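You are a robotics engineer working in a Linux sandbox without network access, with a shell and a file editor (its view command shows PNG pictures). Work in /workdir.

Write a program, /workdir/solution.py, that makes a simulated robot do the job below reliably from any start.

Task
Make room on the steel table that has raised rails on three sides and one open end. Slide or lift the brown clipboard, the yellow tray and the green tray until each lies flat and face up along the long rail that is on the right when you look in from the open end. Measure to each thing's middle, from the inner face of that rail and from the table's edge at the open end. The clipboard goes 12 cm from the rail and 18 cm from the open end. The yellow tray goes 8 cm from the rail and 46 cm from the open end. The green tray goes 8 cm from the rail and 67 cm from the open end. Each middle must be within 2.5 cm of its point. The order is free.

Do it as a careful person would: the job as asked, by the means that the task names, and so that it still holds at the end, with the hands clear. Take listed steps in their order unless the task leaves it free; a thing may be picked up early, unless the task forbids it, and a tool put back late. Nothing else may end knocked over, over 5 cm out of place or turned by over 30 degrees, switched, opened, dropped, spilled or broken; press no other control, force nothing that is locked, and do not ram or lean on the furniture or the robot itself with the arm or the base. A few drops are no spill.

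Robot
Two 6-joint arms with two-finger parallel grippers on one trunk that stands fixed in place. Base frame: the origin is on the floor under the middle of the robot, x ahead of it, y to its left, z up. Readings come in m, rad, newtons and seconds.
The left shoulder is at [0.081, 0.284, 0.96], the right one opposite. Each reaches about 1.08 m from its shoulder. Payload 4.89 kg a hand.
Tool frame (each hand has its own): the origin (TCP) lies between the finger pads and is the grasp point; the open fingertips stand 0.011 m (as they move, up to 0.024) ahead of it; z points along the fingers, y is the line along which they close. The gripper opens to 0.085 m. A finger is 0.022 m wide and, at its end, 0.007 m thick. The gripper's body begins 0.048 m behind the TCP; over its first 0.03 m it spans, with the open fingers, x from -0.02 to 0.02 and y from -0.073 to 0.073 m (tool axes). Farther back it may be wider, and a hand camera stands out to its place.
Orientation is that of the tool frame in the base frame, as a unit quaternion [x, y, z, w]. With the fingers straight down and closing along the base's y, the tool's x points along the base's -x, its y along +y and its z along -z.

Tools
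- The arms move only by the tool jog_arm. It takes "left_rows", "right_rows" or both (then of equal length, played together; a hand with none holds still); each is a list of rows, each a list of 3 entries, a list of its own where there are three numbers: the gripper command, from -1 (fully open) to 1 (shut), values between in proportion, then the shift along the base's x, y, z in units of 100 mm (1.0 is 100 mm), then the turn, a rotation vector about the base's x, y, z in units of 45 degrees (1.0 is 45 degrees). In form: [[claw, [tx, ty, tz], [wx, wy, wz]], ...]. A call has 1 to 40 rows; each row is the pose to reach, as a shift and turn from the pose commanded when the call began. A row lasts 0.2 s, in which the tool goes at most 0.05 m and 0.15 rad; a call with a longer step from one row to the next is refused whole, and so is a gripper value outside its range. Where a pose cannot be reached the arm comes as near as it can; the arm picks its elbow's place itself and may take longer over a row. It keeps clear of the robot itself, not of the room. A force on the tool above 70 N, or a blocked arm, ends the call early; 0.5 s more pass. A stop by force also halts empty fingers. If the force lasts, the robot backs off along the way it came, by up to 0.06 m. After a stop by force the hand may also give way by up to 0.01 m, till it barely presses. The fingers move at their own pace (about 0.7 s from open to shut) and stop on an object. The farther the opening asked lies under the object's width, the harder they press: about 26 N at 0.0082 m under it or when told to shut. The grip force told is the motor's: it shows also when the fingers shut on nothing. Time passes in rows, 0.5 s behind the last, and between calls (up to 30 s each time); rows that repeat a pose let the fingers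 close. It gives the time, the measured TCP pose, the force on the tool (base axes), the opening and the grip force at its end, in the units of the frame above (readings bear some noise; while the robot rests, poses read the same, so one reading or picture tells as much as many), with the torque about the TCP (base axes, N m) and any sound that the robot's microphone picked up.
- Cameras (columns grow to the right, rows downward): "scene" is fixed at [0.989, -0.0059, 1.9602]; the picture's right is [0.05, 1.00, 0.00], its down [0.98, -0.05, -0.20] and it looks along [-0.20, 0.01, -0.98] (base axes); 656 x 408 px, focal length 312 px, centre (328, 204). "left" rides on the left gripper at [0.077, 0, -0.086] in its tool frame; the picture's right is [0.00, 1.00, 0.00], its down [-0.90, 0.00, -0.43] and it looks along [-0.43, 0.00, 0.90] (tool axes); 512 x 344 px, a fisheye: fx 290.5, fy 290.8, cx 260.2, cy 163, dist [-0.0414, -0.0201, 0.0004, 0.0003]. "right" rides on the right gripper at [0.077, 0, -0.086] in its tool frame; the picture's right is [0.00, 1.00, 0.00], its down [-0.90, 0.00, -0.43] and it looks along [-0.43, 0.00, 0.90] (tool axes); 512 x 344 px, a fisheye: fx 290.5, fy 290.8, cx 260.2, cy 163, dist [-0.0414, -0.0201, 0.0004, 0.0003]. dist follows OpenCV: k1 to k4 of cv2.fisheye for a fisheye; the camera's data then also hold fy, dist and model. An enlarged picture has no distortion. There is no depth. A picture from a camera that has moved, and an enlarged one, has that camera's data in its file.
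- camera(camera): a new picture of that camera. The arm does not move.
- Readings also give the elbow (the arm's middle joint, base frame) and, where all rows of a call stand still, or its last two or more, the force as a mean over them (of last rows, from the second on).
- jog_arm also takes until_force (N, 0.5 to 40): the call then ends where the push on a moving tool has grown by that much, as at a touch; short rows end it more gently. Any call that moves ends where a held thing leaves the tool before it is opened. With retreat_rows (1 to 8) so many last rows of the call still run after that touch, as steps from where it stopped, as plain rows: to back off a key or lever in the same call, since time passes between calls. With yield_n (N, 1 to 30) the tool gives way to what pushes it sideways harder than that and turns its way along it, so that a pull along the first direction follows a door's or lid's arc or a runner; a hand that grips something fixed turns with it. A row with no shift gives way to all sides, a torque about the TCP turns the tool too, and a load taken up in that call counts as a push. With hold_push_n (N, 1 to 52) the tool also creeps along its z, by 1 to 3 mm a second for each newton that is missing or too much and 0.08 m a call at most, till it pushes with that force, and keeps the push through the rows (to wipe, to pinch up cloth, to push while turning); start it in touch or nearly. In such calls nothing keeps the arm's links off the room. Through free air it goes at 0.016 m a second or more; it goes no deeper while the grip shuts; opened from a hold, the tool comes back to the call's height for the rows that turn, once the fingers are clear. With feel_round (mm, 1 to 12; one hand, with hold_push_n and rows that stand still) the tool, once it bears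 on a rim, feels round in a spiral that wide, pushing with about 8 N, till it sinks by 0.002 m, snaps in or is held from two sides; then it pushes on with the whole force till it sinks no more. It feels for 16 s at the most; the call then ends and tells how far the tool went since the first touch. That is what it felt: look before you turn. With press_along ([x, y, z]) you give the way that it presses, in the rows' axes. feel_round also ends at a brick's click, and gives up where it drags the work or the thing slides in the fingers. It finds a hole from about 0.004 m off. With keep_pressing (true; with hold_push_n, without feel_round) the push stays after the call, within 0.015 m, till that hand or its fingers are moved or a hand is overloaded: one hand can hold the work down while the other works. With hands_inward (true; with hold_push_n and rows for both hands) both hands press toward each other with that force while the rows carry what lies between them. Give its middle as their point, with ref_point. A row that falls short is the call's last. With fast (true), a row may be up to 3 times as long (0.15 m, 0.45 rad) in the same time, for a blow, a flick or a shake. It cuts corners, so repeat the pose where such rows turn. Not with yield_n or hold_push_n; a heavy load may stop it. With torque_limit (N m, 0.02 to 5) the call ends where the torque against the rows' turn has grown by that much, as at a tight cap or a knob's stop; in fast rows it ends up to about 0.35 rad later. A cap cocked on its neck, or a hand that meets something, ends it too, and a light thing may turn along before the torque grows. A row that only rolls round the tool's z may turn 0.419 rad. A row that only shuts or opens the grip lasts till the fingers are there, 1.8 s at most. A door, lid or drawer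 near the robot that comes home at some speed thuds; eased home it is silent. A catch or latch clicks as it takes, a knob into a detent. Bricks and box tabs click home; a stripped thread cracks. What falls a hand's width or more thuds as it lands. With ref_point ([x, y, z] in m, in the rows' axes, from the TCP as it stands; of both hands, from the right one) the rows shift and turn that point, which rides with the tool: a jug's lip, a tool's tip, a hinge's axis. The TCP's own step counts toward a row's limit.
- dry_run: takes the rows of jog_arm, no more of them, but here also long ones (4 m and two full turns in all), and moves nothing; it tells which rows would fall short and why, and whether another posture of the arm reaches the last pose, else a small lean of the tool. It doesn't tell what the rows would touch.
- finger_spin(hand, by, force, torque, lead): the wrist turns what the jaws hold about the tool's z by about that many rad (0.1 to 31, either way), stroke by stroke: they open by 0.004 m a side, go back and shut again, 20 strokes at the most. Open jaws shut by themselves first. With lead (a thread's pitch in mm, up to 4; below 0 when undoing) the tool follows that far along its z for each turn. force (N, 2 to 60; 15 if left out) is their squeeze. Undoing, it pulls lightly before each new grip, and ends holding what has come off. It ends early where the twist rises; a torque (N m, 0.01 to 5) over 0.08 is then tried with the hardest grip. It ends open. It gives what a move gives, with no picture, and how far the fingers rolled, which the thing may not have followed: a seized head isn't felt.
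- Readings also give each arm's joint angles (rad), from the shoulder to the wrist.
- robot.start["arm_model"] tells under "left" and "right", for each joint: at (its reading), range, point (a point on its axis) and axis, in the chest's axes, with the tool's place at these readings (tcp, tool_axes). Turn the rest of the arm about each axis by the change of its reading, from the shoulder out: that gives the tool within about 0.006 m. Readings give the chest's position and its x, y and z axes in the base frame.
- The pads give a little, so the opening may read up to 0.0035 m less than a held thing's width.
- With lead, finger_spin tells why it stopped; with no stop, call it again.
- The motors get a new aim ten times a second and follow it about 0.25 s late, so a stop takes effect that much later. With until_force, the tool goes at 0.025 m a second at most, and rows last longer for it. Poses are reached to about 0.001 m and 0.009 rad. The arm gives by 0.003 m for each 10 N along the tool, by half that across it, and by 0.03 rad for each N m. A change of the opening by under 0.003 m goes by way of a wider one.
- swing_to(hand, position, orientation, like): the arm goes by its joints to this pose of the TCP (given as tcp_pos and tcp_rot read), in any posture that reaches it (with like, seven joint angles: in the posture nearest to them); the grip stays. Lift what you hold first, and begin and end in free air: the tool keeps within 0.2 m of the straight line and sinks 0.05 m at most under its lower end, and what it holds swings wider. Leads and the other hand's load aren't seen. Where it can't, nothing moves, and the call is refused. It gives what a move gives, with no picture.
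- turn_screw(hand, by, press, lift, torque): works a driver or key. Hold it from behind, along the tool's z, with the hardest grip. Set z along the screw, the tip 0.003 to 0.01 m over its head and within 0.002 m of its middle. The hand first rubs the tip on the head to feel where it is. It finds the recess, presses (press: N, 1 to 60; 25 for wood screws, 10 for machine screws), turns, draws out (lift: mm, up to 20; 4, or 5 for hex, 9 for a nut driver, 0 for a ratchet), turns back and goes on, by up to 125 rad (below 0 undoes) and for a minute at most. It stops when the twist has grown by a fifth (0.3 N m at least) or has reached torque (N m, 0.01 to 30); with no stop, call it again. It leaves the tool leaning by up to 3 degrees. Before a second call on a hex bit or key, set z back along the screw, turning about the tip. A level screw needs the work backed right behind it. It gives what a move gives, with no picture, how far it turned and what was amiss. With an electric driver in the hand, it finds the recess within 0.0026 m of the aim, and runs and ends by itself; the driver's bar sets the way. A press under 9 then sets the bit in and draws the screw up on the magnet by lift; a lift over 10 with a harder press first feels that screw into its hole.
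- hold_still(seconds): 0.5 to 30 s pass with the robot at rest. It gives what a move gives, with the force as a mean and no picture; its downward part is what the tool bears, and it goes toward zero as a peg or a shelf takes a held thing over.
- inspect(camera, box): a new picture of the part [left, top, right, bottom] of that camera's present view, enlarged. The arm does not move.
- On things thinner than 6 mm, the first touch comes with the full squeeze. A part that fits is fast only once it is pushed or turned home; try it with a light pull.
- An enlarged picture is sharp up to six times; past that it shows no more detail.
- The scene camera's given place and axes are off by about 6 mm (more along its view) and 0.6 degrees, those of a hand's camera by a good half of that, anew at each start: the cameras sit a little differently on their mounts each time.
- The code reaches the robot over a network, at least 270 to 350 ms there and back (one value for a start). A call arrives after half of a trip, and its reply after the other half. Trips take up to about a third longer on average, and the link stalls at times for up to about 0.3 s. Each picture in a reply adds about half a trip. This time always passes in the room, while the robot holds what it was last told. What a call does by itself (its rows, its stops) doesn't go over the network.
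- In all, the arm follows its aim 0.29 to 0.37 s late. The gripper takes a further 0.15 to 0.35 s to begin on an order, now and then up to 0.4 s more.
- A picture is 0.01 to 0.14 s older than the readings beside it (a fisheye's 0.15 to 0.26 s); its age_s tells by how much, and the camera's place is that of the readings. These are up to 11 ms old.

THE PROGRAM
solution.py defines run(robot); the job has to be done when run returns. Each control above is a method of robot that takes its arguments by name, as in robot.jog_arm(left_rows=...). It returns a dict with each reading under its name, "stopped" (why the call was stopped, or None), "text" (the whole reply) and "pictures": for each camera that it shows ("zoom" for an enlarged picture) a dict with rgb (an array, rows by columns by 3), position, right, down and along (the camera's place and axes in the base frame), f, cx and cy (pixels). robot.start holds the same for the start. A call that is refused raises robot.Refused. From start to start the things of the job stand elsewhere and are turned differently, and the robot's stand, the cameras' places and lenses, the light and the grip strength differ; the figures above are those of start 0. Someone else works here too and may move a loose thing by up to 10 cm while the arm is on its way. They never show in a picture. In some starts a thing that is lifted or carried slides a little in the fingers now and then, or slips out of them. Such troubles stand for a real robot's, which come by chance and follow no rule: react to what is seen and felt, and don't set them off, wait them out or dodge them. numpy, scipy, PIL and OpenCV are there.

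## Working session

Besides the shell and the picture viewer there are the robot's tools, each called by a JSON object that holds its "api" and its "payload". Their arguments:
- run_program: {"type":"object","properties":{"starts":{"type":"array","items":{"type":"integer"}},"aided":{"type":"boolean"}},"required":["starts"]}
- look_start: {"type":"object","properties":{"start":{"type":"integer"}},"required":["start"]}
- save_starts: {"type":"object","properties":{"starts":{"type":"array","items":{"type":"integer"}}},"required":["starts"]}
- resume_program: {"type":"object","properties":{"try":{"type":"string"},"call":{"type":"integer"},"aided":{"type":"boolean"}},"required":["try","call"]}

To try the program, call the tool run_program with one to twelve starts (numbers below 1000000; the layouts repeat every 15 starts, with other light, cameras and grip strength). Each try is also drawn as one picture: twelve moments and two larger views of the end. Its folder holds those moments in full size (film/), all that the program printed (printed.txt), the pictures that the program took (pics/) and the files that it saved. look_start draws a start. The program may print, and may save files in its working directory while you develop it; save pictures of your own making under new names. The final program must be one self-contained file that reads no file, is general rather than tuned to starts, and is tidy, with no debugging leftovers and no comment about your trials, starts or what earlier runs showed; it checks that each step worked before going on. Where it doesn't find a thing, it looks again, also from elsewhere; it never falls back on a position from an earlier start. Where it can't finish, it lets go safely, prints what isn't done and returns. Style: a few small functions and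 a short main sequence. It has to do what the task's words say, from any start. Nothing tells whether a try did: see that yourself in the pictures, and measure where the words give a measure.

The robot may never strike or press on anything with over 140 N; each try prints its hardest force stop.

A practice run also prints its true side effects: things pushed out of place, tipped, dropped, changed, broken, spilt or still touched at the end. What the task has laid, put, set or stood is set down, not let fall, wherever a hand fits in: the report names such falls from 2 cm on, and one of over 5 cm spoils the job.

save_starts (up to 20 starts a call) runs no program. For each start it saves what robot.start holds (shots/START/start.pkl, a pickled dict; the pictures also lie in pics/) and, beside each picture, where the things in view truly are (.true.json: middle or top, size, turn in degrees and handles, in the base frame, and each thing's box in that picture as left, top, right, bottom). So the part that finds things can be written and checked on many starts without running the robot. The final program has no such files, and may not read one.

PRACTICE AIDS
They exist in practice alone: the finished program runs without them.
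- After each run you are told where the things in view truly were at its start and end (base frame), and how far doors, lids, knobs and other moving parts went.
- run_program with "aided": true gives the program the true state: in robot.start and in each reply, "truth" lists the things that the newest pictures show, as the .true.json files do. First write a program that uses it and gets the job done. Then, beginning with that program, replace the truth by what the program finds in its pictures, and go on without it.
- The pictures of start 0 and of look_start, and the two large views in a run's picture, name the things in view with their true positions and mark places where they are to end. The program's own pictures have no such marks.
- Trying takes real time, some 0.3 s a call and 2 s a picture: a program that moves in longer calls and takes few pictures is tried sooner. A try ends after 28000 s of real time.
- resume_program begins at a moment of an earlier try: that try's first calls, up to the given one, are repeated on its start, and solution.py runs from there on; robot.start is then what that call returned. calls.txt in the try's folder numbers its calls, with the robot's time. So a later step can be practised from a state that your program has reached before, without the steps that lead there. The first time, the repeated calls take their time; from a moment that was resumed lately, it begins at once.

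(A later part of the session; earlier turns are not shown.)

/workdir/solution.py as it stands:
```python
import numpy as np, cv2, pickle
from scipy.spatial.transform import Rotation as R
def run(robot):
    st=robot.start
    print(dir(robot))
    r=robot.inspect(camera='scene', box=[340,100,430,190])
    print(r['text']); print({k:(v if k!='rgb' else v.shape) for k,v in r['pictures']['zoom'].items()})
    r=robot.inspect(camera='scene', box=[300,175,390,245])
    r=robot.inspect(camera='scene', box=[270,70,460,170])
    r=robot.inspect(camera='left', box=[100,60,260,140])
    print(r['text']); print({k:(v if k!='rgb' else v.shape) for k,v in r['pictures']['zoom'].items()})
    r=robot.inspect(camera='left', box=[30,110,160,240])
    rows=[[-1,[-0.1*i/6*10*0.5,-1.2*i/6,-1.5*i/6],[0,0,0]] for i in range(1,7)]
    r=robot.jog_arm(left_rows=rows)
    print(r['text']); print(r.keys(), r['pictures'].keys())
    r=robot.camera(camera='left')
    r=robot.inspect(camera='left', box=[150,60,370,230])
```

```bash
cd /workdir; ls -R runs/002_start0; cat runs/002_start0/calls.txt; cd runs/002_start0/pics; python3 -c "
import cv2,glob,numpy as np
fs=sorted(glob.glob('*.png'))
print(fs)
ims=[cv2.imread(f) for f in fs if not f.startswith('000')]
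W=np.zeros((512*3,656*3,3),np.uint8)
for i,m in enumerate(ims): W[i//3*512:i//3*512+m.shape[0], i%3*656:i%3*656+m.shape[1]]=m
cv2.imwrite('/workdir/pics/z.png',W)
"
```

```text
runs/002_start0:
calls.txt
film
film.png
pics
printed.txt
solution.py

runs/002_start0/film:
00_0s.png
01_0s.png
02_0s.png
03_6s.png
04_6s.png
05_6s.png
06_6s.png
07_6s.png
08_6s.png
09_6s.png
10_6s.png
11_6s.png

runs/002_start0/pics:
000_left.json
000_left.png
000_right.json
000_right.png
000_scene.json
000_scene.png
001_zoom.json
001_zoom.png
002_zoom.json
002_zoom.png
003_zoom.json
003_zoom.png
004_zoom.json
004_zoom.png
005_zoom.json
005_zoom.png
007_left.json
007_left.png
009_zoom.json
009_zoom.png
1 0.2 s inspect
2 0.8 s inspect
3 1.4 s inspect
4 2.0 s inspect
5 2.5 s inspect
6 4.9 s jog_arm
7 5.3 s camera
8 5.9 s inspect
['000_left.png', '000_right.png', '000_scene.png', '001_zoom.png', '002_zoom.png', '003_zoom.png', '004_zoom.png', '005_zoom.png', '007_left.png', '009_zoom.png']
```

View /workdir/pics/z.png

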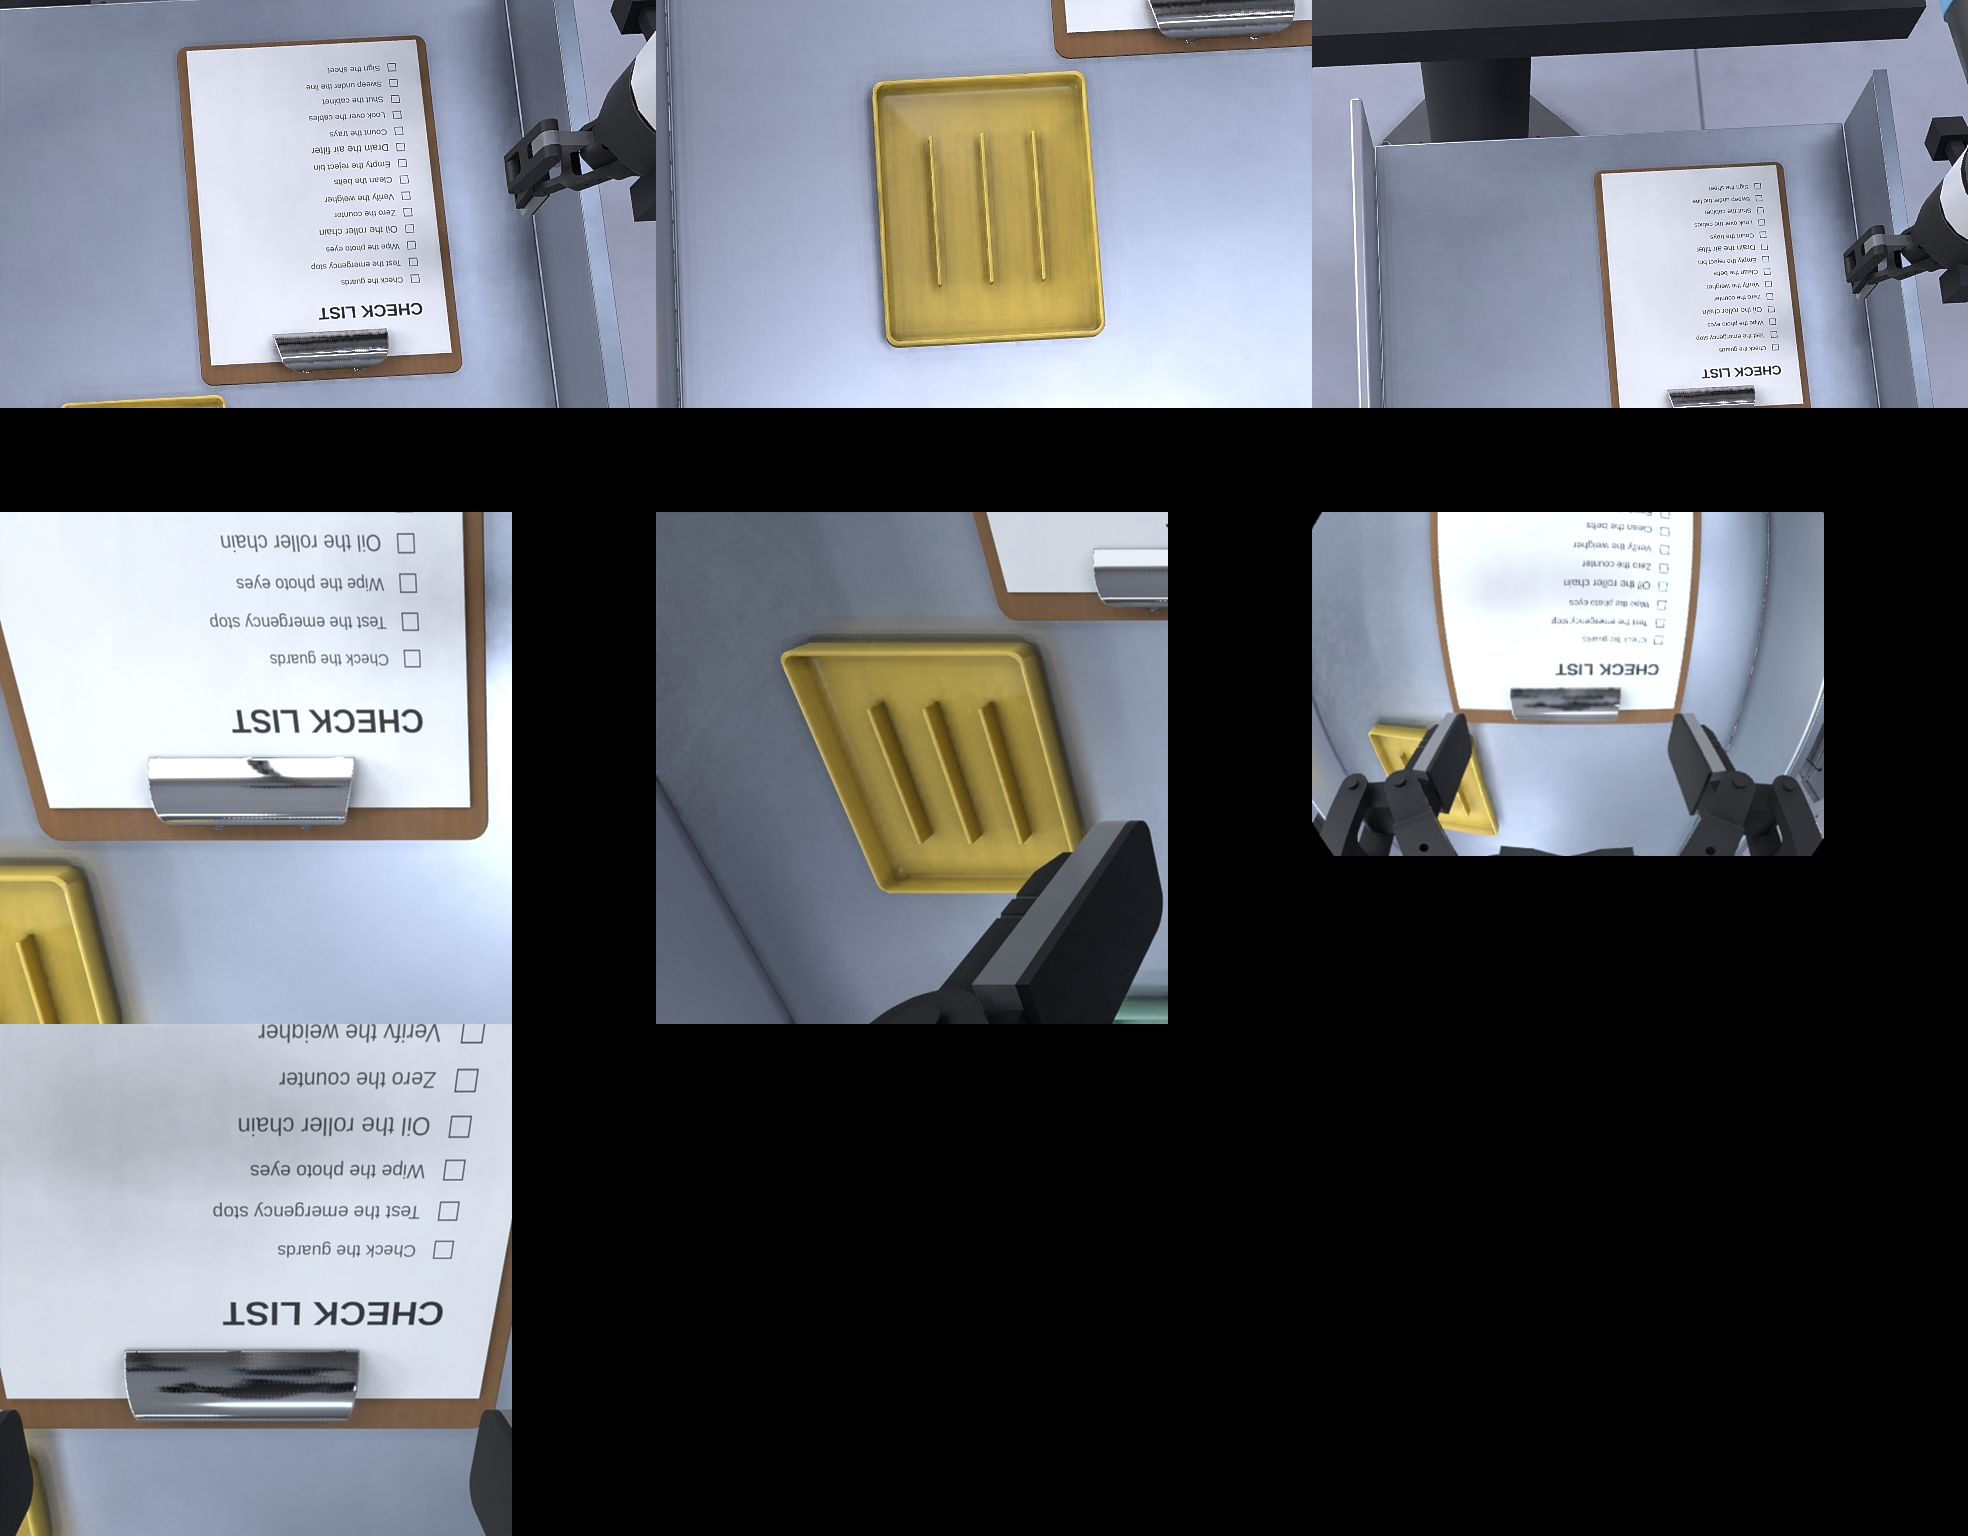

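View /workdir/runs/002_start0/film.png

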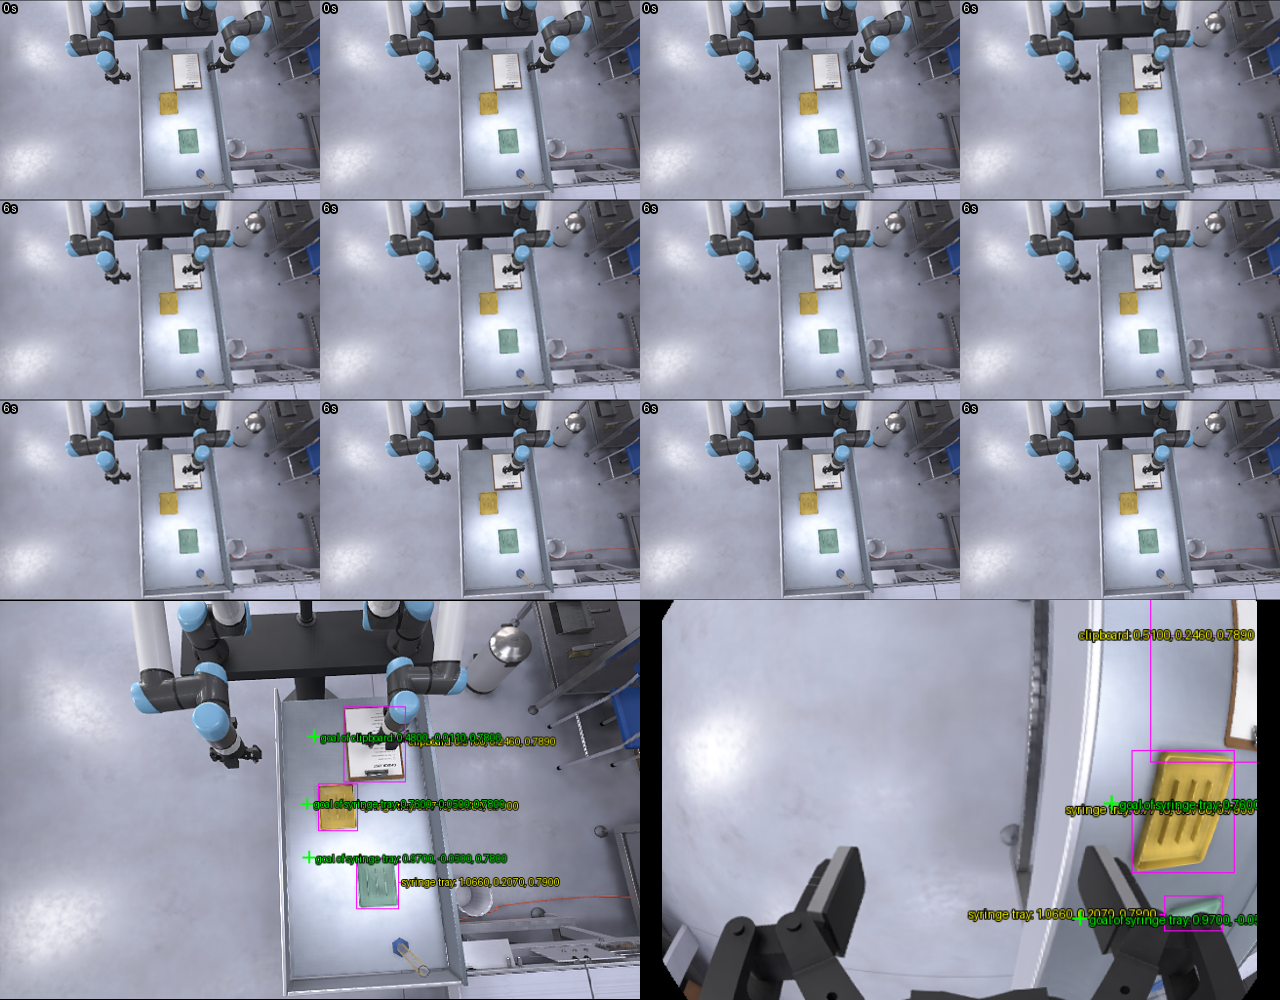

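```bash
mkdir -p /workdir/dev; cd /workdir; cat > dev/lib.py <<'E'
import pickle, json, numpy as np, cv2
def load(s):
    st=pickle.load(open(f'/workdir/shots/{s}/start.pkl','rb'))
    t=json.load(open(f'/workdir/shots/{s}/pics/000_scene.true.json'))['things']
    return st,t
def loadpic(path):
    p=json.load(open(path.replace('.png','.json')))
    p={k:(np.array(v) if isinstance(v,list) else v) for k,v in p.items()}
    p['rgb']=cv2.imread(path)[:,:,::-1].copy()
    return p
def project(p,P):
    d=np.asarray(P,float)-p['position']
    x,y,z=d@p['right'],d@p['down'],d@p['along']
    if p.get('model')=='fisheye':
        r=np.hypot(x,y)+1e-12; t=np.arctan2(r,z); k=p['dist']
        td=t*(1+k[0]*t**2+k[1]*t**4+k[2]*t**6+k[3]*t**8)
        return np.stack([p['cx']+p['f']*td*x/r,p['cy']+p['fy']*td*y/r],-1)
    return np.stack([p['cx']+p['f']*x/z,p['cy']+p['f']*y/z],-1)
def ray(p,u,v):
    return p['along']+p['right']*(u-p['cx'])/p['f']+p['down']*(v-p['cy'])/p['f']
def hit(p,u,v,axis,val):
    d=ray(p,u,v); return p['position']+d*(val-p['position'][axis])/d[axis]
def rect(p,x0,x1,y0,y1,z,res):
    X,Y=np.meshgrid(np.arange(x0,x1,res),np.arange(y0,y1,res),indexing='ij')
    uv=project(p,np.stack([X,Y,np.full_like(X,z)],-1)).astype(np.float32)
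    return cv2.remap(p['rgb'],uv[...,0],uv[...,1],cv2.INTER_LINEAR)
E
cat > dev/m1.py <<'E'
from lib import *
p=loadpic('/workdir/runs/002_start0/pics/003_zoom.png')
cv2.imwrite('/workdir/pics/z.png',cv2.resize(p['rgb'][:,:,::-1],None,fx=2,fy=2,interpolation=cv2.INTER_CUBIC))
a=hit(p,531,124,2,.78); b=hit(p,66,147,2,.78); print(a,b)
print(hit(p,562,70,1,a[1]),hit(p,562,70,0,a[0]))
print(hit(p,48,99,0,b[0]))
print('clip',[hit(p,u,v,2,.783) for u,v in [(282,170),(470,162)]])
p=loadpic('/workdir/runs/002_start0/pics/002_zoom.png')
for u,v in [(218,84),(428,72),(448,334),(232,348)]: print(hit(p,u,v,2,.80))
for u,v in [(275,137),(284,286),(325,133),(335,283),(377,131),(387,280)]: print(hit(p,u,v,2,.796))
E
cd dev; python3 m1.py
```

```text
[0.31577442 0.42370174 0.78      ] [ 0.31968079 -0.1352854   0.78      ]
[0.31689392 0.42370174 0.89279312] [0.31577442 0.42441731 0.89101519]
[ 0.31968079 -0.14247153  0.88346795]
clip [array([0.36326385, 0.12068249, 0.783     ]), array([0.36345461, 0.34476186, 0.783     ])]
[6.97086530e-01 6.31705587e-04 8.00000000e-01]
[0.69545569 0.13911397 0.8       ]
[0.86850395 0.14001103 0.8       ]
[0.87095755 0.00160186 0.8       ]
[0.73360282 0.03635569 0.796     ]
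[0.83216273 0.03703192 0.796     ]
[0.73246105 0.06926704 0.796     ]
[0.83176251 0.0700108  0.796     ]
[0.73272263 0.10343429 0.796     ]
[0.83139237 0.10365627 0.796     ]
```

View /workdir/pics/z.png

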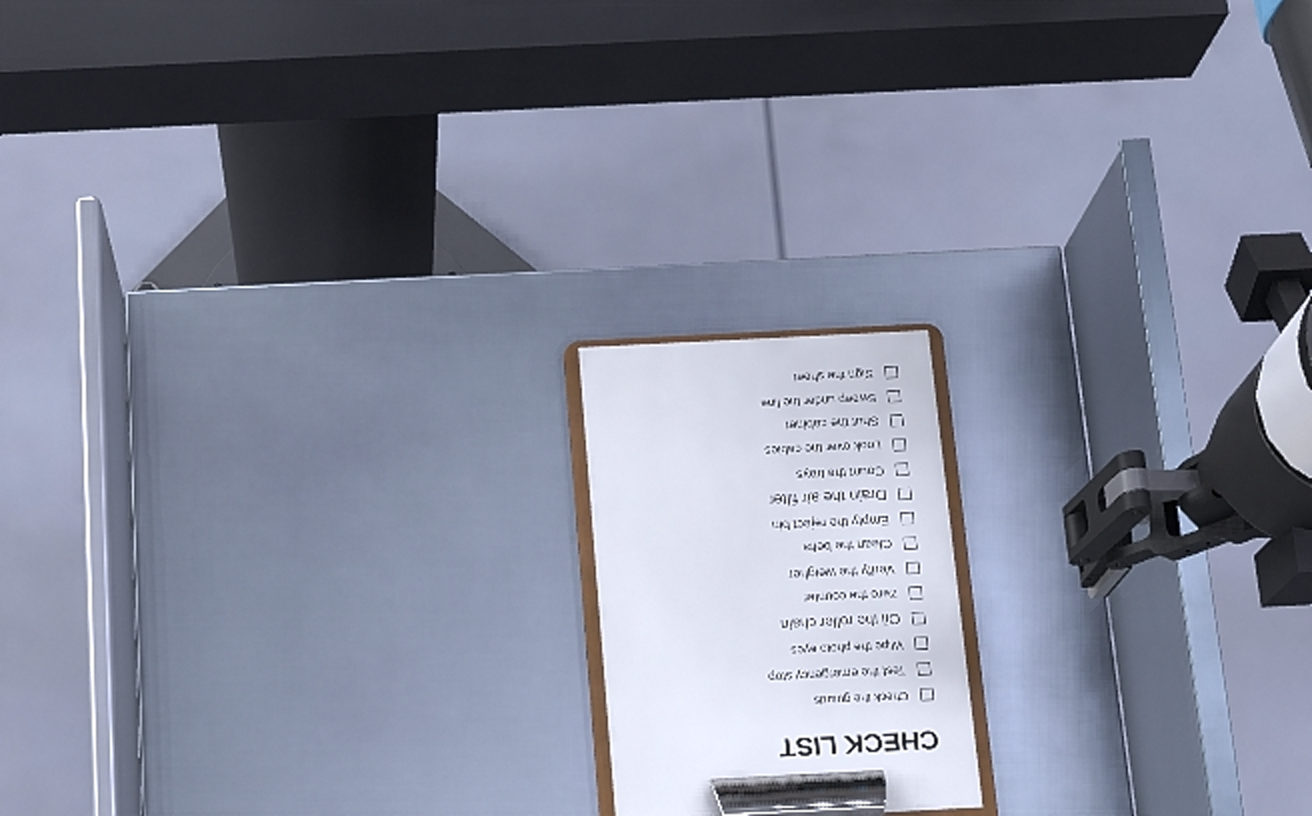

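```bash
cd /workdir; cat > dev/mot.py <<'E'
import numpy as np, cv2, pickle
from scipy.spatial.transform import Rotation as R
DOWN=R.from_quat([0,1,0,0])
class Hand:
    def __init__(s,robot,side,st):
        s.robot,s.side,s.st=robot,side,st; s.claw=-1
    @property
    def pos(s): return np.array(s.st[s.side+'_tcp_pos'])
    @property
    def rot(s): return R.from_quat(s.st[s.side+'_tcp_rot'])
    def move(s,pos=None,rot=None,width=None,step=0.04,hold=0,**kw):
        if width is not None: s.claw=1-2*width/0.085
        d=np.zeros(3) if pos is None else np.array(pos)-s.pos
        w=np.zeros(3) if rot is None else (rot*s.rot.inv()).as_rotvec()
        n=int(max(1,np.ceil(np.linalg.norm(d)/step),np.ceil(np.linalg.norm(w)/0.12)))
        rows=[[s.claw,list(d*min(i,n)/n*10),list(w*min(i,n)/n/(np.pi/4))] for i in range(1,n+1+hold)]
        r=s.robot.jog_arm(**{s.side+'_rows':rows},**kw); s.st.update(r)
        print(r['time_s'],r[s.side+'_tcp_pos'],'F',r[s.side+'_ft_force'],'T',r[s.side+'_ft_torque'],'w',r[s.side+'_gripper_width'],r[s.side+'_finger_force'],r['stopped'])
        return r
def ori(lean=0,yaw=0): return R.from_euler('z',yaw)*R.from_euler('y',-np.radians(lean))*DOWN
def truth(robot):
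    r=robot.camera(camera='scene'); t=r['truth']; t=t['things'] if isinstance(t,dict) else t
    print('TRUTH',[(x['name'][:4],x.get('centre'),x['yaw'],x.get('tilt')) for x in t if 'centre' in x]); return t
E
cat dev/mot.py > solution.py; cat >> solution.py <<'E'
def run(robot):
    st=dict(robot.start); L=Hand(robot,'left',st)
    print(st['truth'])
    # yellow: rib
    c=np.array([0.771,0.078])
    L.move([*c,0.95],ori(0),0.03)
    robot.camera(camera='left')
    L.move([*c,0.84])
    r=L.move([*c,0.79],until_force=4,step=0.005); print(r['text'])
    robot.camera(camera='left')
    L.move(L.pos+[0,0,0.002]); L.move(width=0,hold=2)
    L.move(L.pos+[-0.011,-0.09,0],step=0.015,hold=2)
    truth(robot)
    L.move(width=0.03,hold=2); L.move(L.pos+[0,0,0.15]); truth(robot)
    # green: wall, lean
    c=np.array([1.066-0.065,0.207+0.069])
    L.move([*c,0.95],ori(20),0.03)
    robot.camera(camera='left')
    L.move([*c,0.84])
    r=L.move([*c,0.79],until_force=4,step=0.005); print(r['text'])
    robot.camera(camera='left'); robot.inspect(camera='scene',box=[340,150,520,320])
    L.move(L.pos+[0,0,0.002]); L.move(width=0,hold=2)
    L.move(L.pos+[-0.096,-0.255,0],step=0.015,hold=2)
    truth(robot)
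    L.move(width=0.03,hold=2); L.move(L.pos+[0,0,0.15]); truth(robot)
    # clipboard
    c=np.array([0.51,0.246])
    L.move([*c,0.95],ori(0),0.07)
    L.move([*c,0.83])
    r=L.move([*c,0.78],until_force=4,step=0.005); 
    r=L.move(hold=3,hold_push_n=8); print(r['text'])
    r=L.move(L.pos+[-0.03,-0.25,0],step=0.01,hold_push_n=8); print(r['text'])
    truth(robot)
    L.move(L.pos+[0,0,0.15]); truth(robot)
E
```

```text
(no output)
```

{"api": "run_program", "payload": {"starts": [0], "aided": true}}

```text
start 0: the program ran to its end; ended at 63 s after 33 calls; force stops 0; side effects: none; picture: runs/003_start0/film.png
truly, at the start (base frame, m): clipboard middle [0.51, 0.246, 0.789], turned -90.0 degrees; collecting table top [0.83, 0.155, 0.78], turned -90.0 degrees; syringe tray middle [0.771, 0.078, 0.79], turned -90.0 degrees; syringe tray middle [1.066, 0.207, 0.79], turned -90.0 degrees
truly, at the end (base frame, m): clipboard middle [0.481, -0.002, 0.789], turned -90.0 degrees; collecting table top [0.83, 0.155, 0.78], turned -90.0 degrees; syringe tray middle [0.795, -0.059, 0.79], turned -90.0 degrees; syringe tray middle [0.971, -0.051, 0.79], turned -90.0 degrees
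 1.0] T [-0.07, 0.0, 0.03] w 0.07 0.3 stopped in row 8 (left hand): the force on the tool changed by as much as was asked; the commanded pose now lies on the row's line, as far along as the tool got
54.1 [0.5104, 0.2451, 0.7996] F [-1.0, 0.1, 7.1] T [-0.06, 0.0, 0.0] w 0.0709 1.8 None
time_s: 54.1
left_tcp_pos: [0.5104, 0.2451, 0.7996]
left_tcp_rot: [-0.002, 1.0, 0.001, 0.0]
left_ft_force: [-1.0, 0.1, 7.1]
left_mean force: [-0.97, 0.23, 5.8]
left_ft_torque: [-0.06, 0.0, 0.0]
left_gripper_width: 0.0709
left_finger_force: 1.8
left_joint angles: [0.091, 0.332, 0.0, 2.196, 2.525, 1.573, 0.094]
left_elbow: [0.1946, 0.402, 1.3639]
right_tcp_pos: [0.6494, -0.236, 1.0451]
right_tcp_rot: [0.0, 1.0, 0.0, 0.0]
right_ft_force: [0.6, -1.0, 1.9]
right_mean force: [-0.06, 0.28, -0.03]
right_ft_torque: [0.0, -0.03, 0.04]
right_gripper_width: 0.0851
right_finger_force: 0.1
right_joint angles: [0.084, 0.286, 0.0, 1.492, 1.778, 1.571, 0.084]
right_elbow: [0.178, -0.4021, 1.3648]
left joints allow a turn about the tool's z of: [3.142, -2.967]
chest position: [-0.0, -0.0001, 0.96]
chest axes: [[1.0, 0.0, 0.0002], [0.0, 1.0, 0.0001], [-0.0002, -0.0001, 1.0]]
60.4 [0.4812, -0.0036, 0.7996] F [0.0, 3.1, 7.9] T [0.08, 0.05, -0.02] w 0.0715 3.0 None
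time_s: 60.4
left_tcp_pos: [0.4812, -0.0036, 0.7996]
left_tcp_rot: [-0.003, 1.0, 0.004, 0.0]
left_ft_force: [0.0, 3.1, 7.9]
left_ft_torque: [0.08, 0.05, -0.02]
left_gripper_width: 0.0715
left_finger_force: 3.0
left_joint angles: [0.565, 0.529, 0.0, 1.857, 2.381, 1.578, 0.569]
left_elbow: [0.2362, 0.2972, 1.3267]
right_tcp_pos: [0.6495, -0.2358, 1.0451]
right_tcp_rot: [0.0, 1.0, 0.0, 0.0]
right_ft_force: [1.1, 0.5, 0.0]
right_ft_torque: [0.01, -0.03, -0.04]
right_gripper_width: 0.0851
right_finger_force: 0.0
right_joint angles: [0.084, 0.286, 0.0, 1.492, 1.778, 1.571, 0.086]
right_elbow: [0.178, -0.4021, 1.3648]
left joints allow a turn about the tool's z of: [3.491, -2.443]
chest position: [-0.0, 0.0, 0.96]
chest axes: [[1.0, 0.0, 0.0001], [0.0, 1.0, -0.0001], [-0.0001, 0.0001, 1.0]]
TRUTH [('clip', [0.481, -0.002, 0.789], -90.0, 0), ('syri', [0.795, -0.059, 0.79], -90.0, 0), ('syri', [0.971, -0.051, 0.79], -90.0, 0)]
62.2 [0.4808, -0.0037, 0.812] F [0.3, -0.3, 0.1] T [0.02, 0.05, -0.01] w 0.0699 0.0 stopped in row 3 (left hand): the held thing left the tool; the commanded pose is now the measured one
TRUTH [('clip', [0.481, -0.002, 0.789], -90.0, 0), ('syri', [0.795, -0.059, 0.79], -90.0, 0), ('syri', [0.971, -0.051, 0.79], -90.0, 0)]
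```

```bash
cd /workdir; grep -E '^[0-9]+\.[0-9]+ \[|TRUTH' runs/003_start0/printed.txt | cut -c1-220; cat > dev/mont.py <<'E'
import sys,cv2,numpy as np
fs=sys.argv[2:]; n=int(sys.argv[1])
ims=[cv2.imread(f) for f in fs]
h=max(m.shape[0] for m in ims); w=max(m.shape[1] for m in ims)
W=np.zeros((h*((len(ims)+n-1)//n),w*n,3),np.uint8)
for i,m in enumerate(ims): W[i//n*h:i//n*h+m.shape[0], i%n*w:i%n*w+m.shape[1]]=m
cv2.imwrite('/workdir/pics/z.png',W)
E
ls runs/003_start0/pics/*.png;  python3 dev/mont.py 3 $(ls runs/003_start0/pics/*{left,zoom}.png | grep -v 000_)
```

```text
3.5 [0.7709, 0.0787, 0.9521] F [-0.4, 0.1, -0.4] T [0.02, 0.0, 0.01] w 0.0301 0.2 None
6.8 [0.7721, 0.0784, 0.8376] F [0.2, 0.2, -0.4] T [-0.03, 0.01, -0.05] w 0.0301 0.0 None
9.1 [0.7711, 0.078, 0.8135] F [-1.1, 0.7, 1.4] T [-0.07, 0.0, 0.01] w 0.0304 0.3 stopped in row 7 (left hand): the force on the tool changed by as much as was asked; the commanded pose now lies on the row's line, as far 
10.9 [0.7702, 0.0778, 0.8157] F [-0.1, -0.2, 0.2] T [0.02, -0.02, 0.03] w 0.0304 0.0 None
13.1 [0.7702, 0.0779, 0.8155] F [0.3, 0.2, -0.6] T [-0.01, -0.01, 0.01] w 0.0032 20.5 None
15.9 [0.7592, -0.0121, 0.8155] F [-1.6, 0.1, 3.5] T [0.02, 0.01, 0.01] w 0.0025 21.5 None
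TRUTH [('clip', [0.51, 0.246, 0.789], -90.0, 0), ('syri', [0.812, -0.046, 0.79], -90.0, 0), ('syri', [1.066, 0.207, 0.79], -90.0, 0)]
18.7 [0.7592, -0.0122, 0.8147] F [-0.5, 0.1, -0.6] T [0.0, 0.0, 0.01] w 0.03 0.0 None
20.6 [0.76, -0.0121, 0.966] F [-0.6, -0.3, -0.3] T [-0.03, 0.02, 0.01] w 0.03 0.0 None
TRUTH [('clip', [0.51, 0.246, 0.789], -90.0, 0), ('syri', [0.812, -0.046, 0.79], -90.0, 0), ('syri', [1.066, 0.207, 0.79], -90.0, 0)]
24.3 [1.0, 0.2762, 0.95] F [-0.4, -1.0, 0.7] T [0.0, -0.02, 0.0] w 0.03 0.0 None
26.6 [0.9993, 0.2735, 0.8381] F [0.4, 0.7, 0.4] T [0.0, 0.0, -0.01] w 0.03 0.0 None
29.2 [1.0024, 0.2764, 0.8098] F [-0.4, -0.9, 0.8] T [-0.02, -0.03, 0.01] w 0.03 0.0 stopped in row 9 (left hand): the force on the tool changed by as much as was asked; the commanded pose now lies on the row's line, as f
31.6 [1.0026, 0.2763, 0.8119] F [-0.4, 0.3, 0.3] T [-0.01, -0.02, 0.0] w 0.03 0.1 None
33.8 [1.0026, 0.2763, 0.8118] F [-0.1, -0.2, 0.2] T [0.0, -0.02, 0.04] w 0.0027 21.0 None
39.1 [0.9073, 0.0219, 0.8119] F [-0.3, 0.7, 2.3] T [-0.02, -0.05, -0.03] w 0.0027 21.3 None
TRUTH [('clip', [0.51, 0.246, 0.789], -90.0, 0), ('syri', [0.795, -0.059, 0.79], -90.0, 0), ('syri', [0.971, -0.048, 0.79], -90.0, 0)]
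41.9 [0.9073, 0.0211, 0.8113] F [0.9, 0.3, 0.4] T [-0.01, 0.0, -0.02] w 0.0298 0.1 None
43.7 [0.9078, 0.0229, 0.9604] F [0.3, 0.9, 0.2] T [0.02, -0.01, 0.02] w 0.0298 0.1 None
TRUTH [('clip', [0.51, 0.246, 0.789], -90.0, 0), ('syri', [0.795, -0.059, 0.79], -90.0, 0), ('syri', [0.971, -0.051, 0.79], -90.0, 0)]
47.9 [0.5093, 0.2446, 0.9528] F [0.0, 0.3, 0.7] T [-0.03, 0.0, 0.0] w 0.07 0.0 None
49.7 [0.5088, 0.2464, 0.8307] F [0.1, 0.6, 1.0] T [0.01, -0.02, 0.01] w 0.07 0.1 None
52.3 [0.5104, 0.2455, 0.8] F [0.3, 0.2, 1.0] T [-0.07, 0.0, 0.03] w 0.07 0.3 stopped in row 8 (left hand): the force on the tool changed by as much as was asked; the commanded pose now lies on the row's line, as far alon
54.1 [0.5104, 0.2451, 0.7996] F [-1.0, 0.1, 7.1] T [-0.06, 0.0, 0.0] w 0.0709 1.8 None
60.4 [0.4812, -0.0036, 0.7996] F [0.0, 3.1, 7.9] T [0.08, 0.05, -0.02] w 0.0715 3.0 None
TRUTH [('clip', [0.481, -0.002, 0.789], -90.0, 0), ('syri', [0.795, -0.059, 0.79], -90.0, 0), ('syri', [0.971, -0.051, 0.79], -90.0, 0)]
62.2 [0.4808, -0.0037, 0.812] F [0.3, -0.3, 0.1] T [0.02, 0.05, -0.01] w 0.0699 0.0 stopped in row 3 (left hand): the held thing left the tool; the commanded pose is now the measured one
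TRUTH [('clip', [0.481, -0.002, 0.789], -90.0, 0), ('syri', [0.795, -0.059, 0.79], -90.0, 0), ('syri', [0.971, -0.051, 0.79], -90.0, 0)]
runs/003_start0/pics/000_left.png
runs/003_start0/pics/000_right.png
runs/003_start0/pics/000_scene.png
runs/003_start0/pics/002_left.png
runs/003_start0/pics/006_left.png
runs/003_start0/pics/011_scene.png
runs/003_start0/pics/014_scene.png
runs/003_start0/pics/016_left.png
runs/003_start0/pics/020_left.png
runs/003_start0/pics/021_zoom.png
runs/003_start0/pics/027_scene.png
runs/003_start0/pics/030_scene.png
runs/003_start0/pics/038_scene.png
runs/003_start0/pics/040_scene.png
```

View /workdir/pics/z.png

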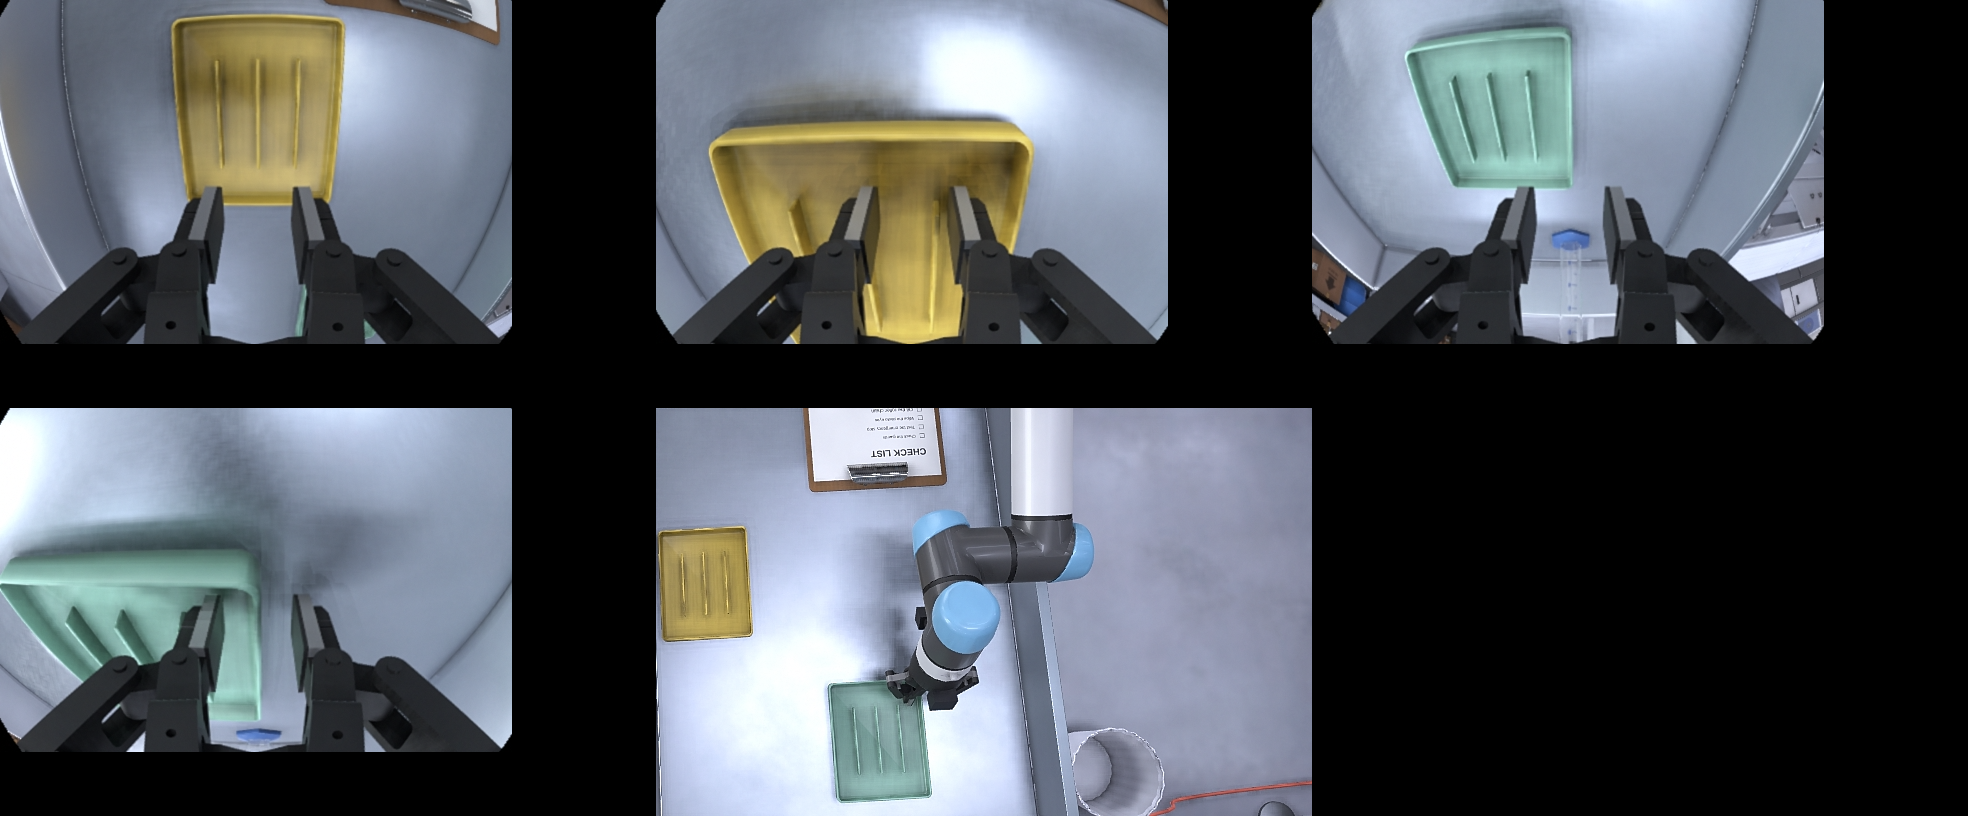

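```bash
cd /workdir; cat dev/mot.py > solution.py; cat >> solution.py <<'E'
def run(robot):
    st=dict(robot.start); L=Hand(robot,'left',st); Rt=Hand(robot,'right',st)
    out=[]
    def shot(cam,tag):
        r=robot.camera(camera=cam); out.append((tag,r['pictures'][cam],r['truth'],L.pos,L.rot.as_quat()))
    T=st['truth']; T=T['things'] if isinstance(T,dict) else T
    L.move([0.5,0.64,1.12]); Rt.move([0.5,-0.52,1.12])
    shot('scene','park')
    T=out[-1][2]; T=T['things'] if isinstance(T,dict) else T
    tab=[t for t in T if 'top' in t][0]['top']
    L.move([0.45,tab[1],1.25],ori(0),0.085); shot('left','high')
    for t in T:
        if 'centre' not in t: continue
        c=np.array(t['centre'][:2])
        if t['name']=='clipboard':
            L.move([*c,0.97],ori(0),0.07); shot('left','hover'); shot('scene','busy')
        else:
            g=c+[-0.06,0.069 if c[1]<tab[1]+0.1 else -0.069]
            lean=20 if c[0]>0.9 else 0
            L.move([*g,0.97],ori(lean),0.03); shot('left','hover')
            L.move([*g,0.835]); shot('left','low'); 
            L.move([*g,0.97])
    pickle.dump(out,open('data.pkl','wb'))
E
```

```text
(no output)
```

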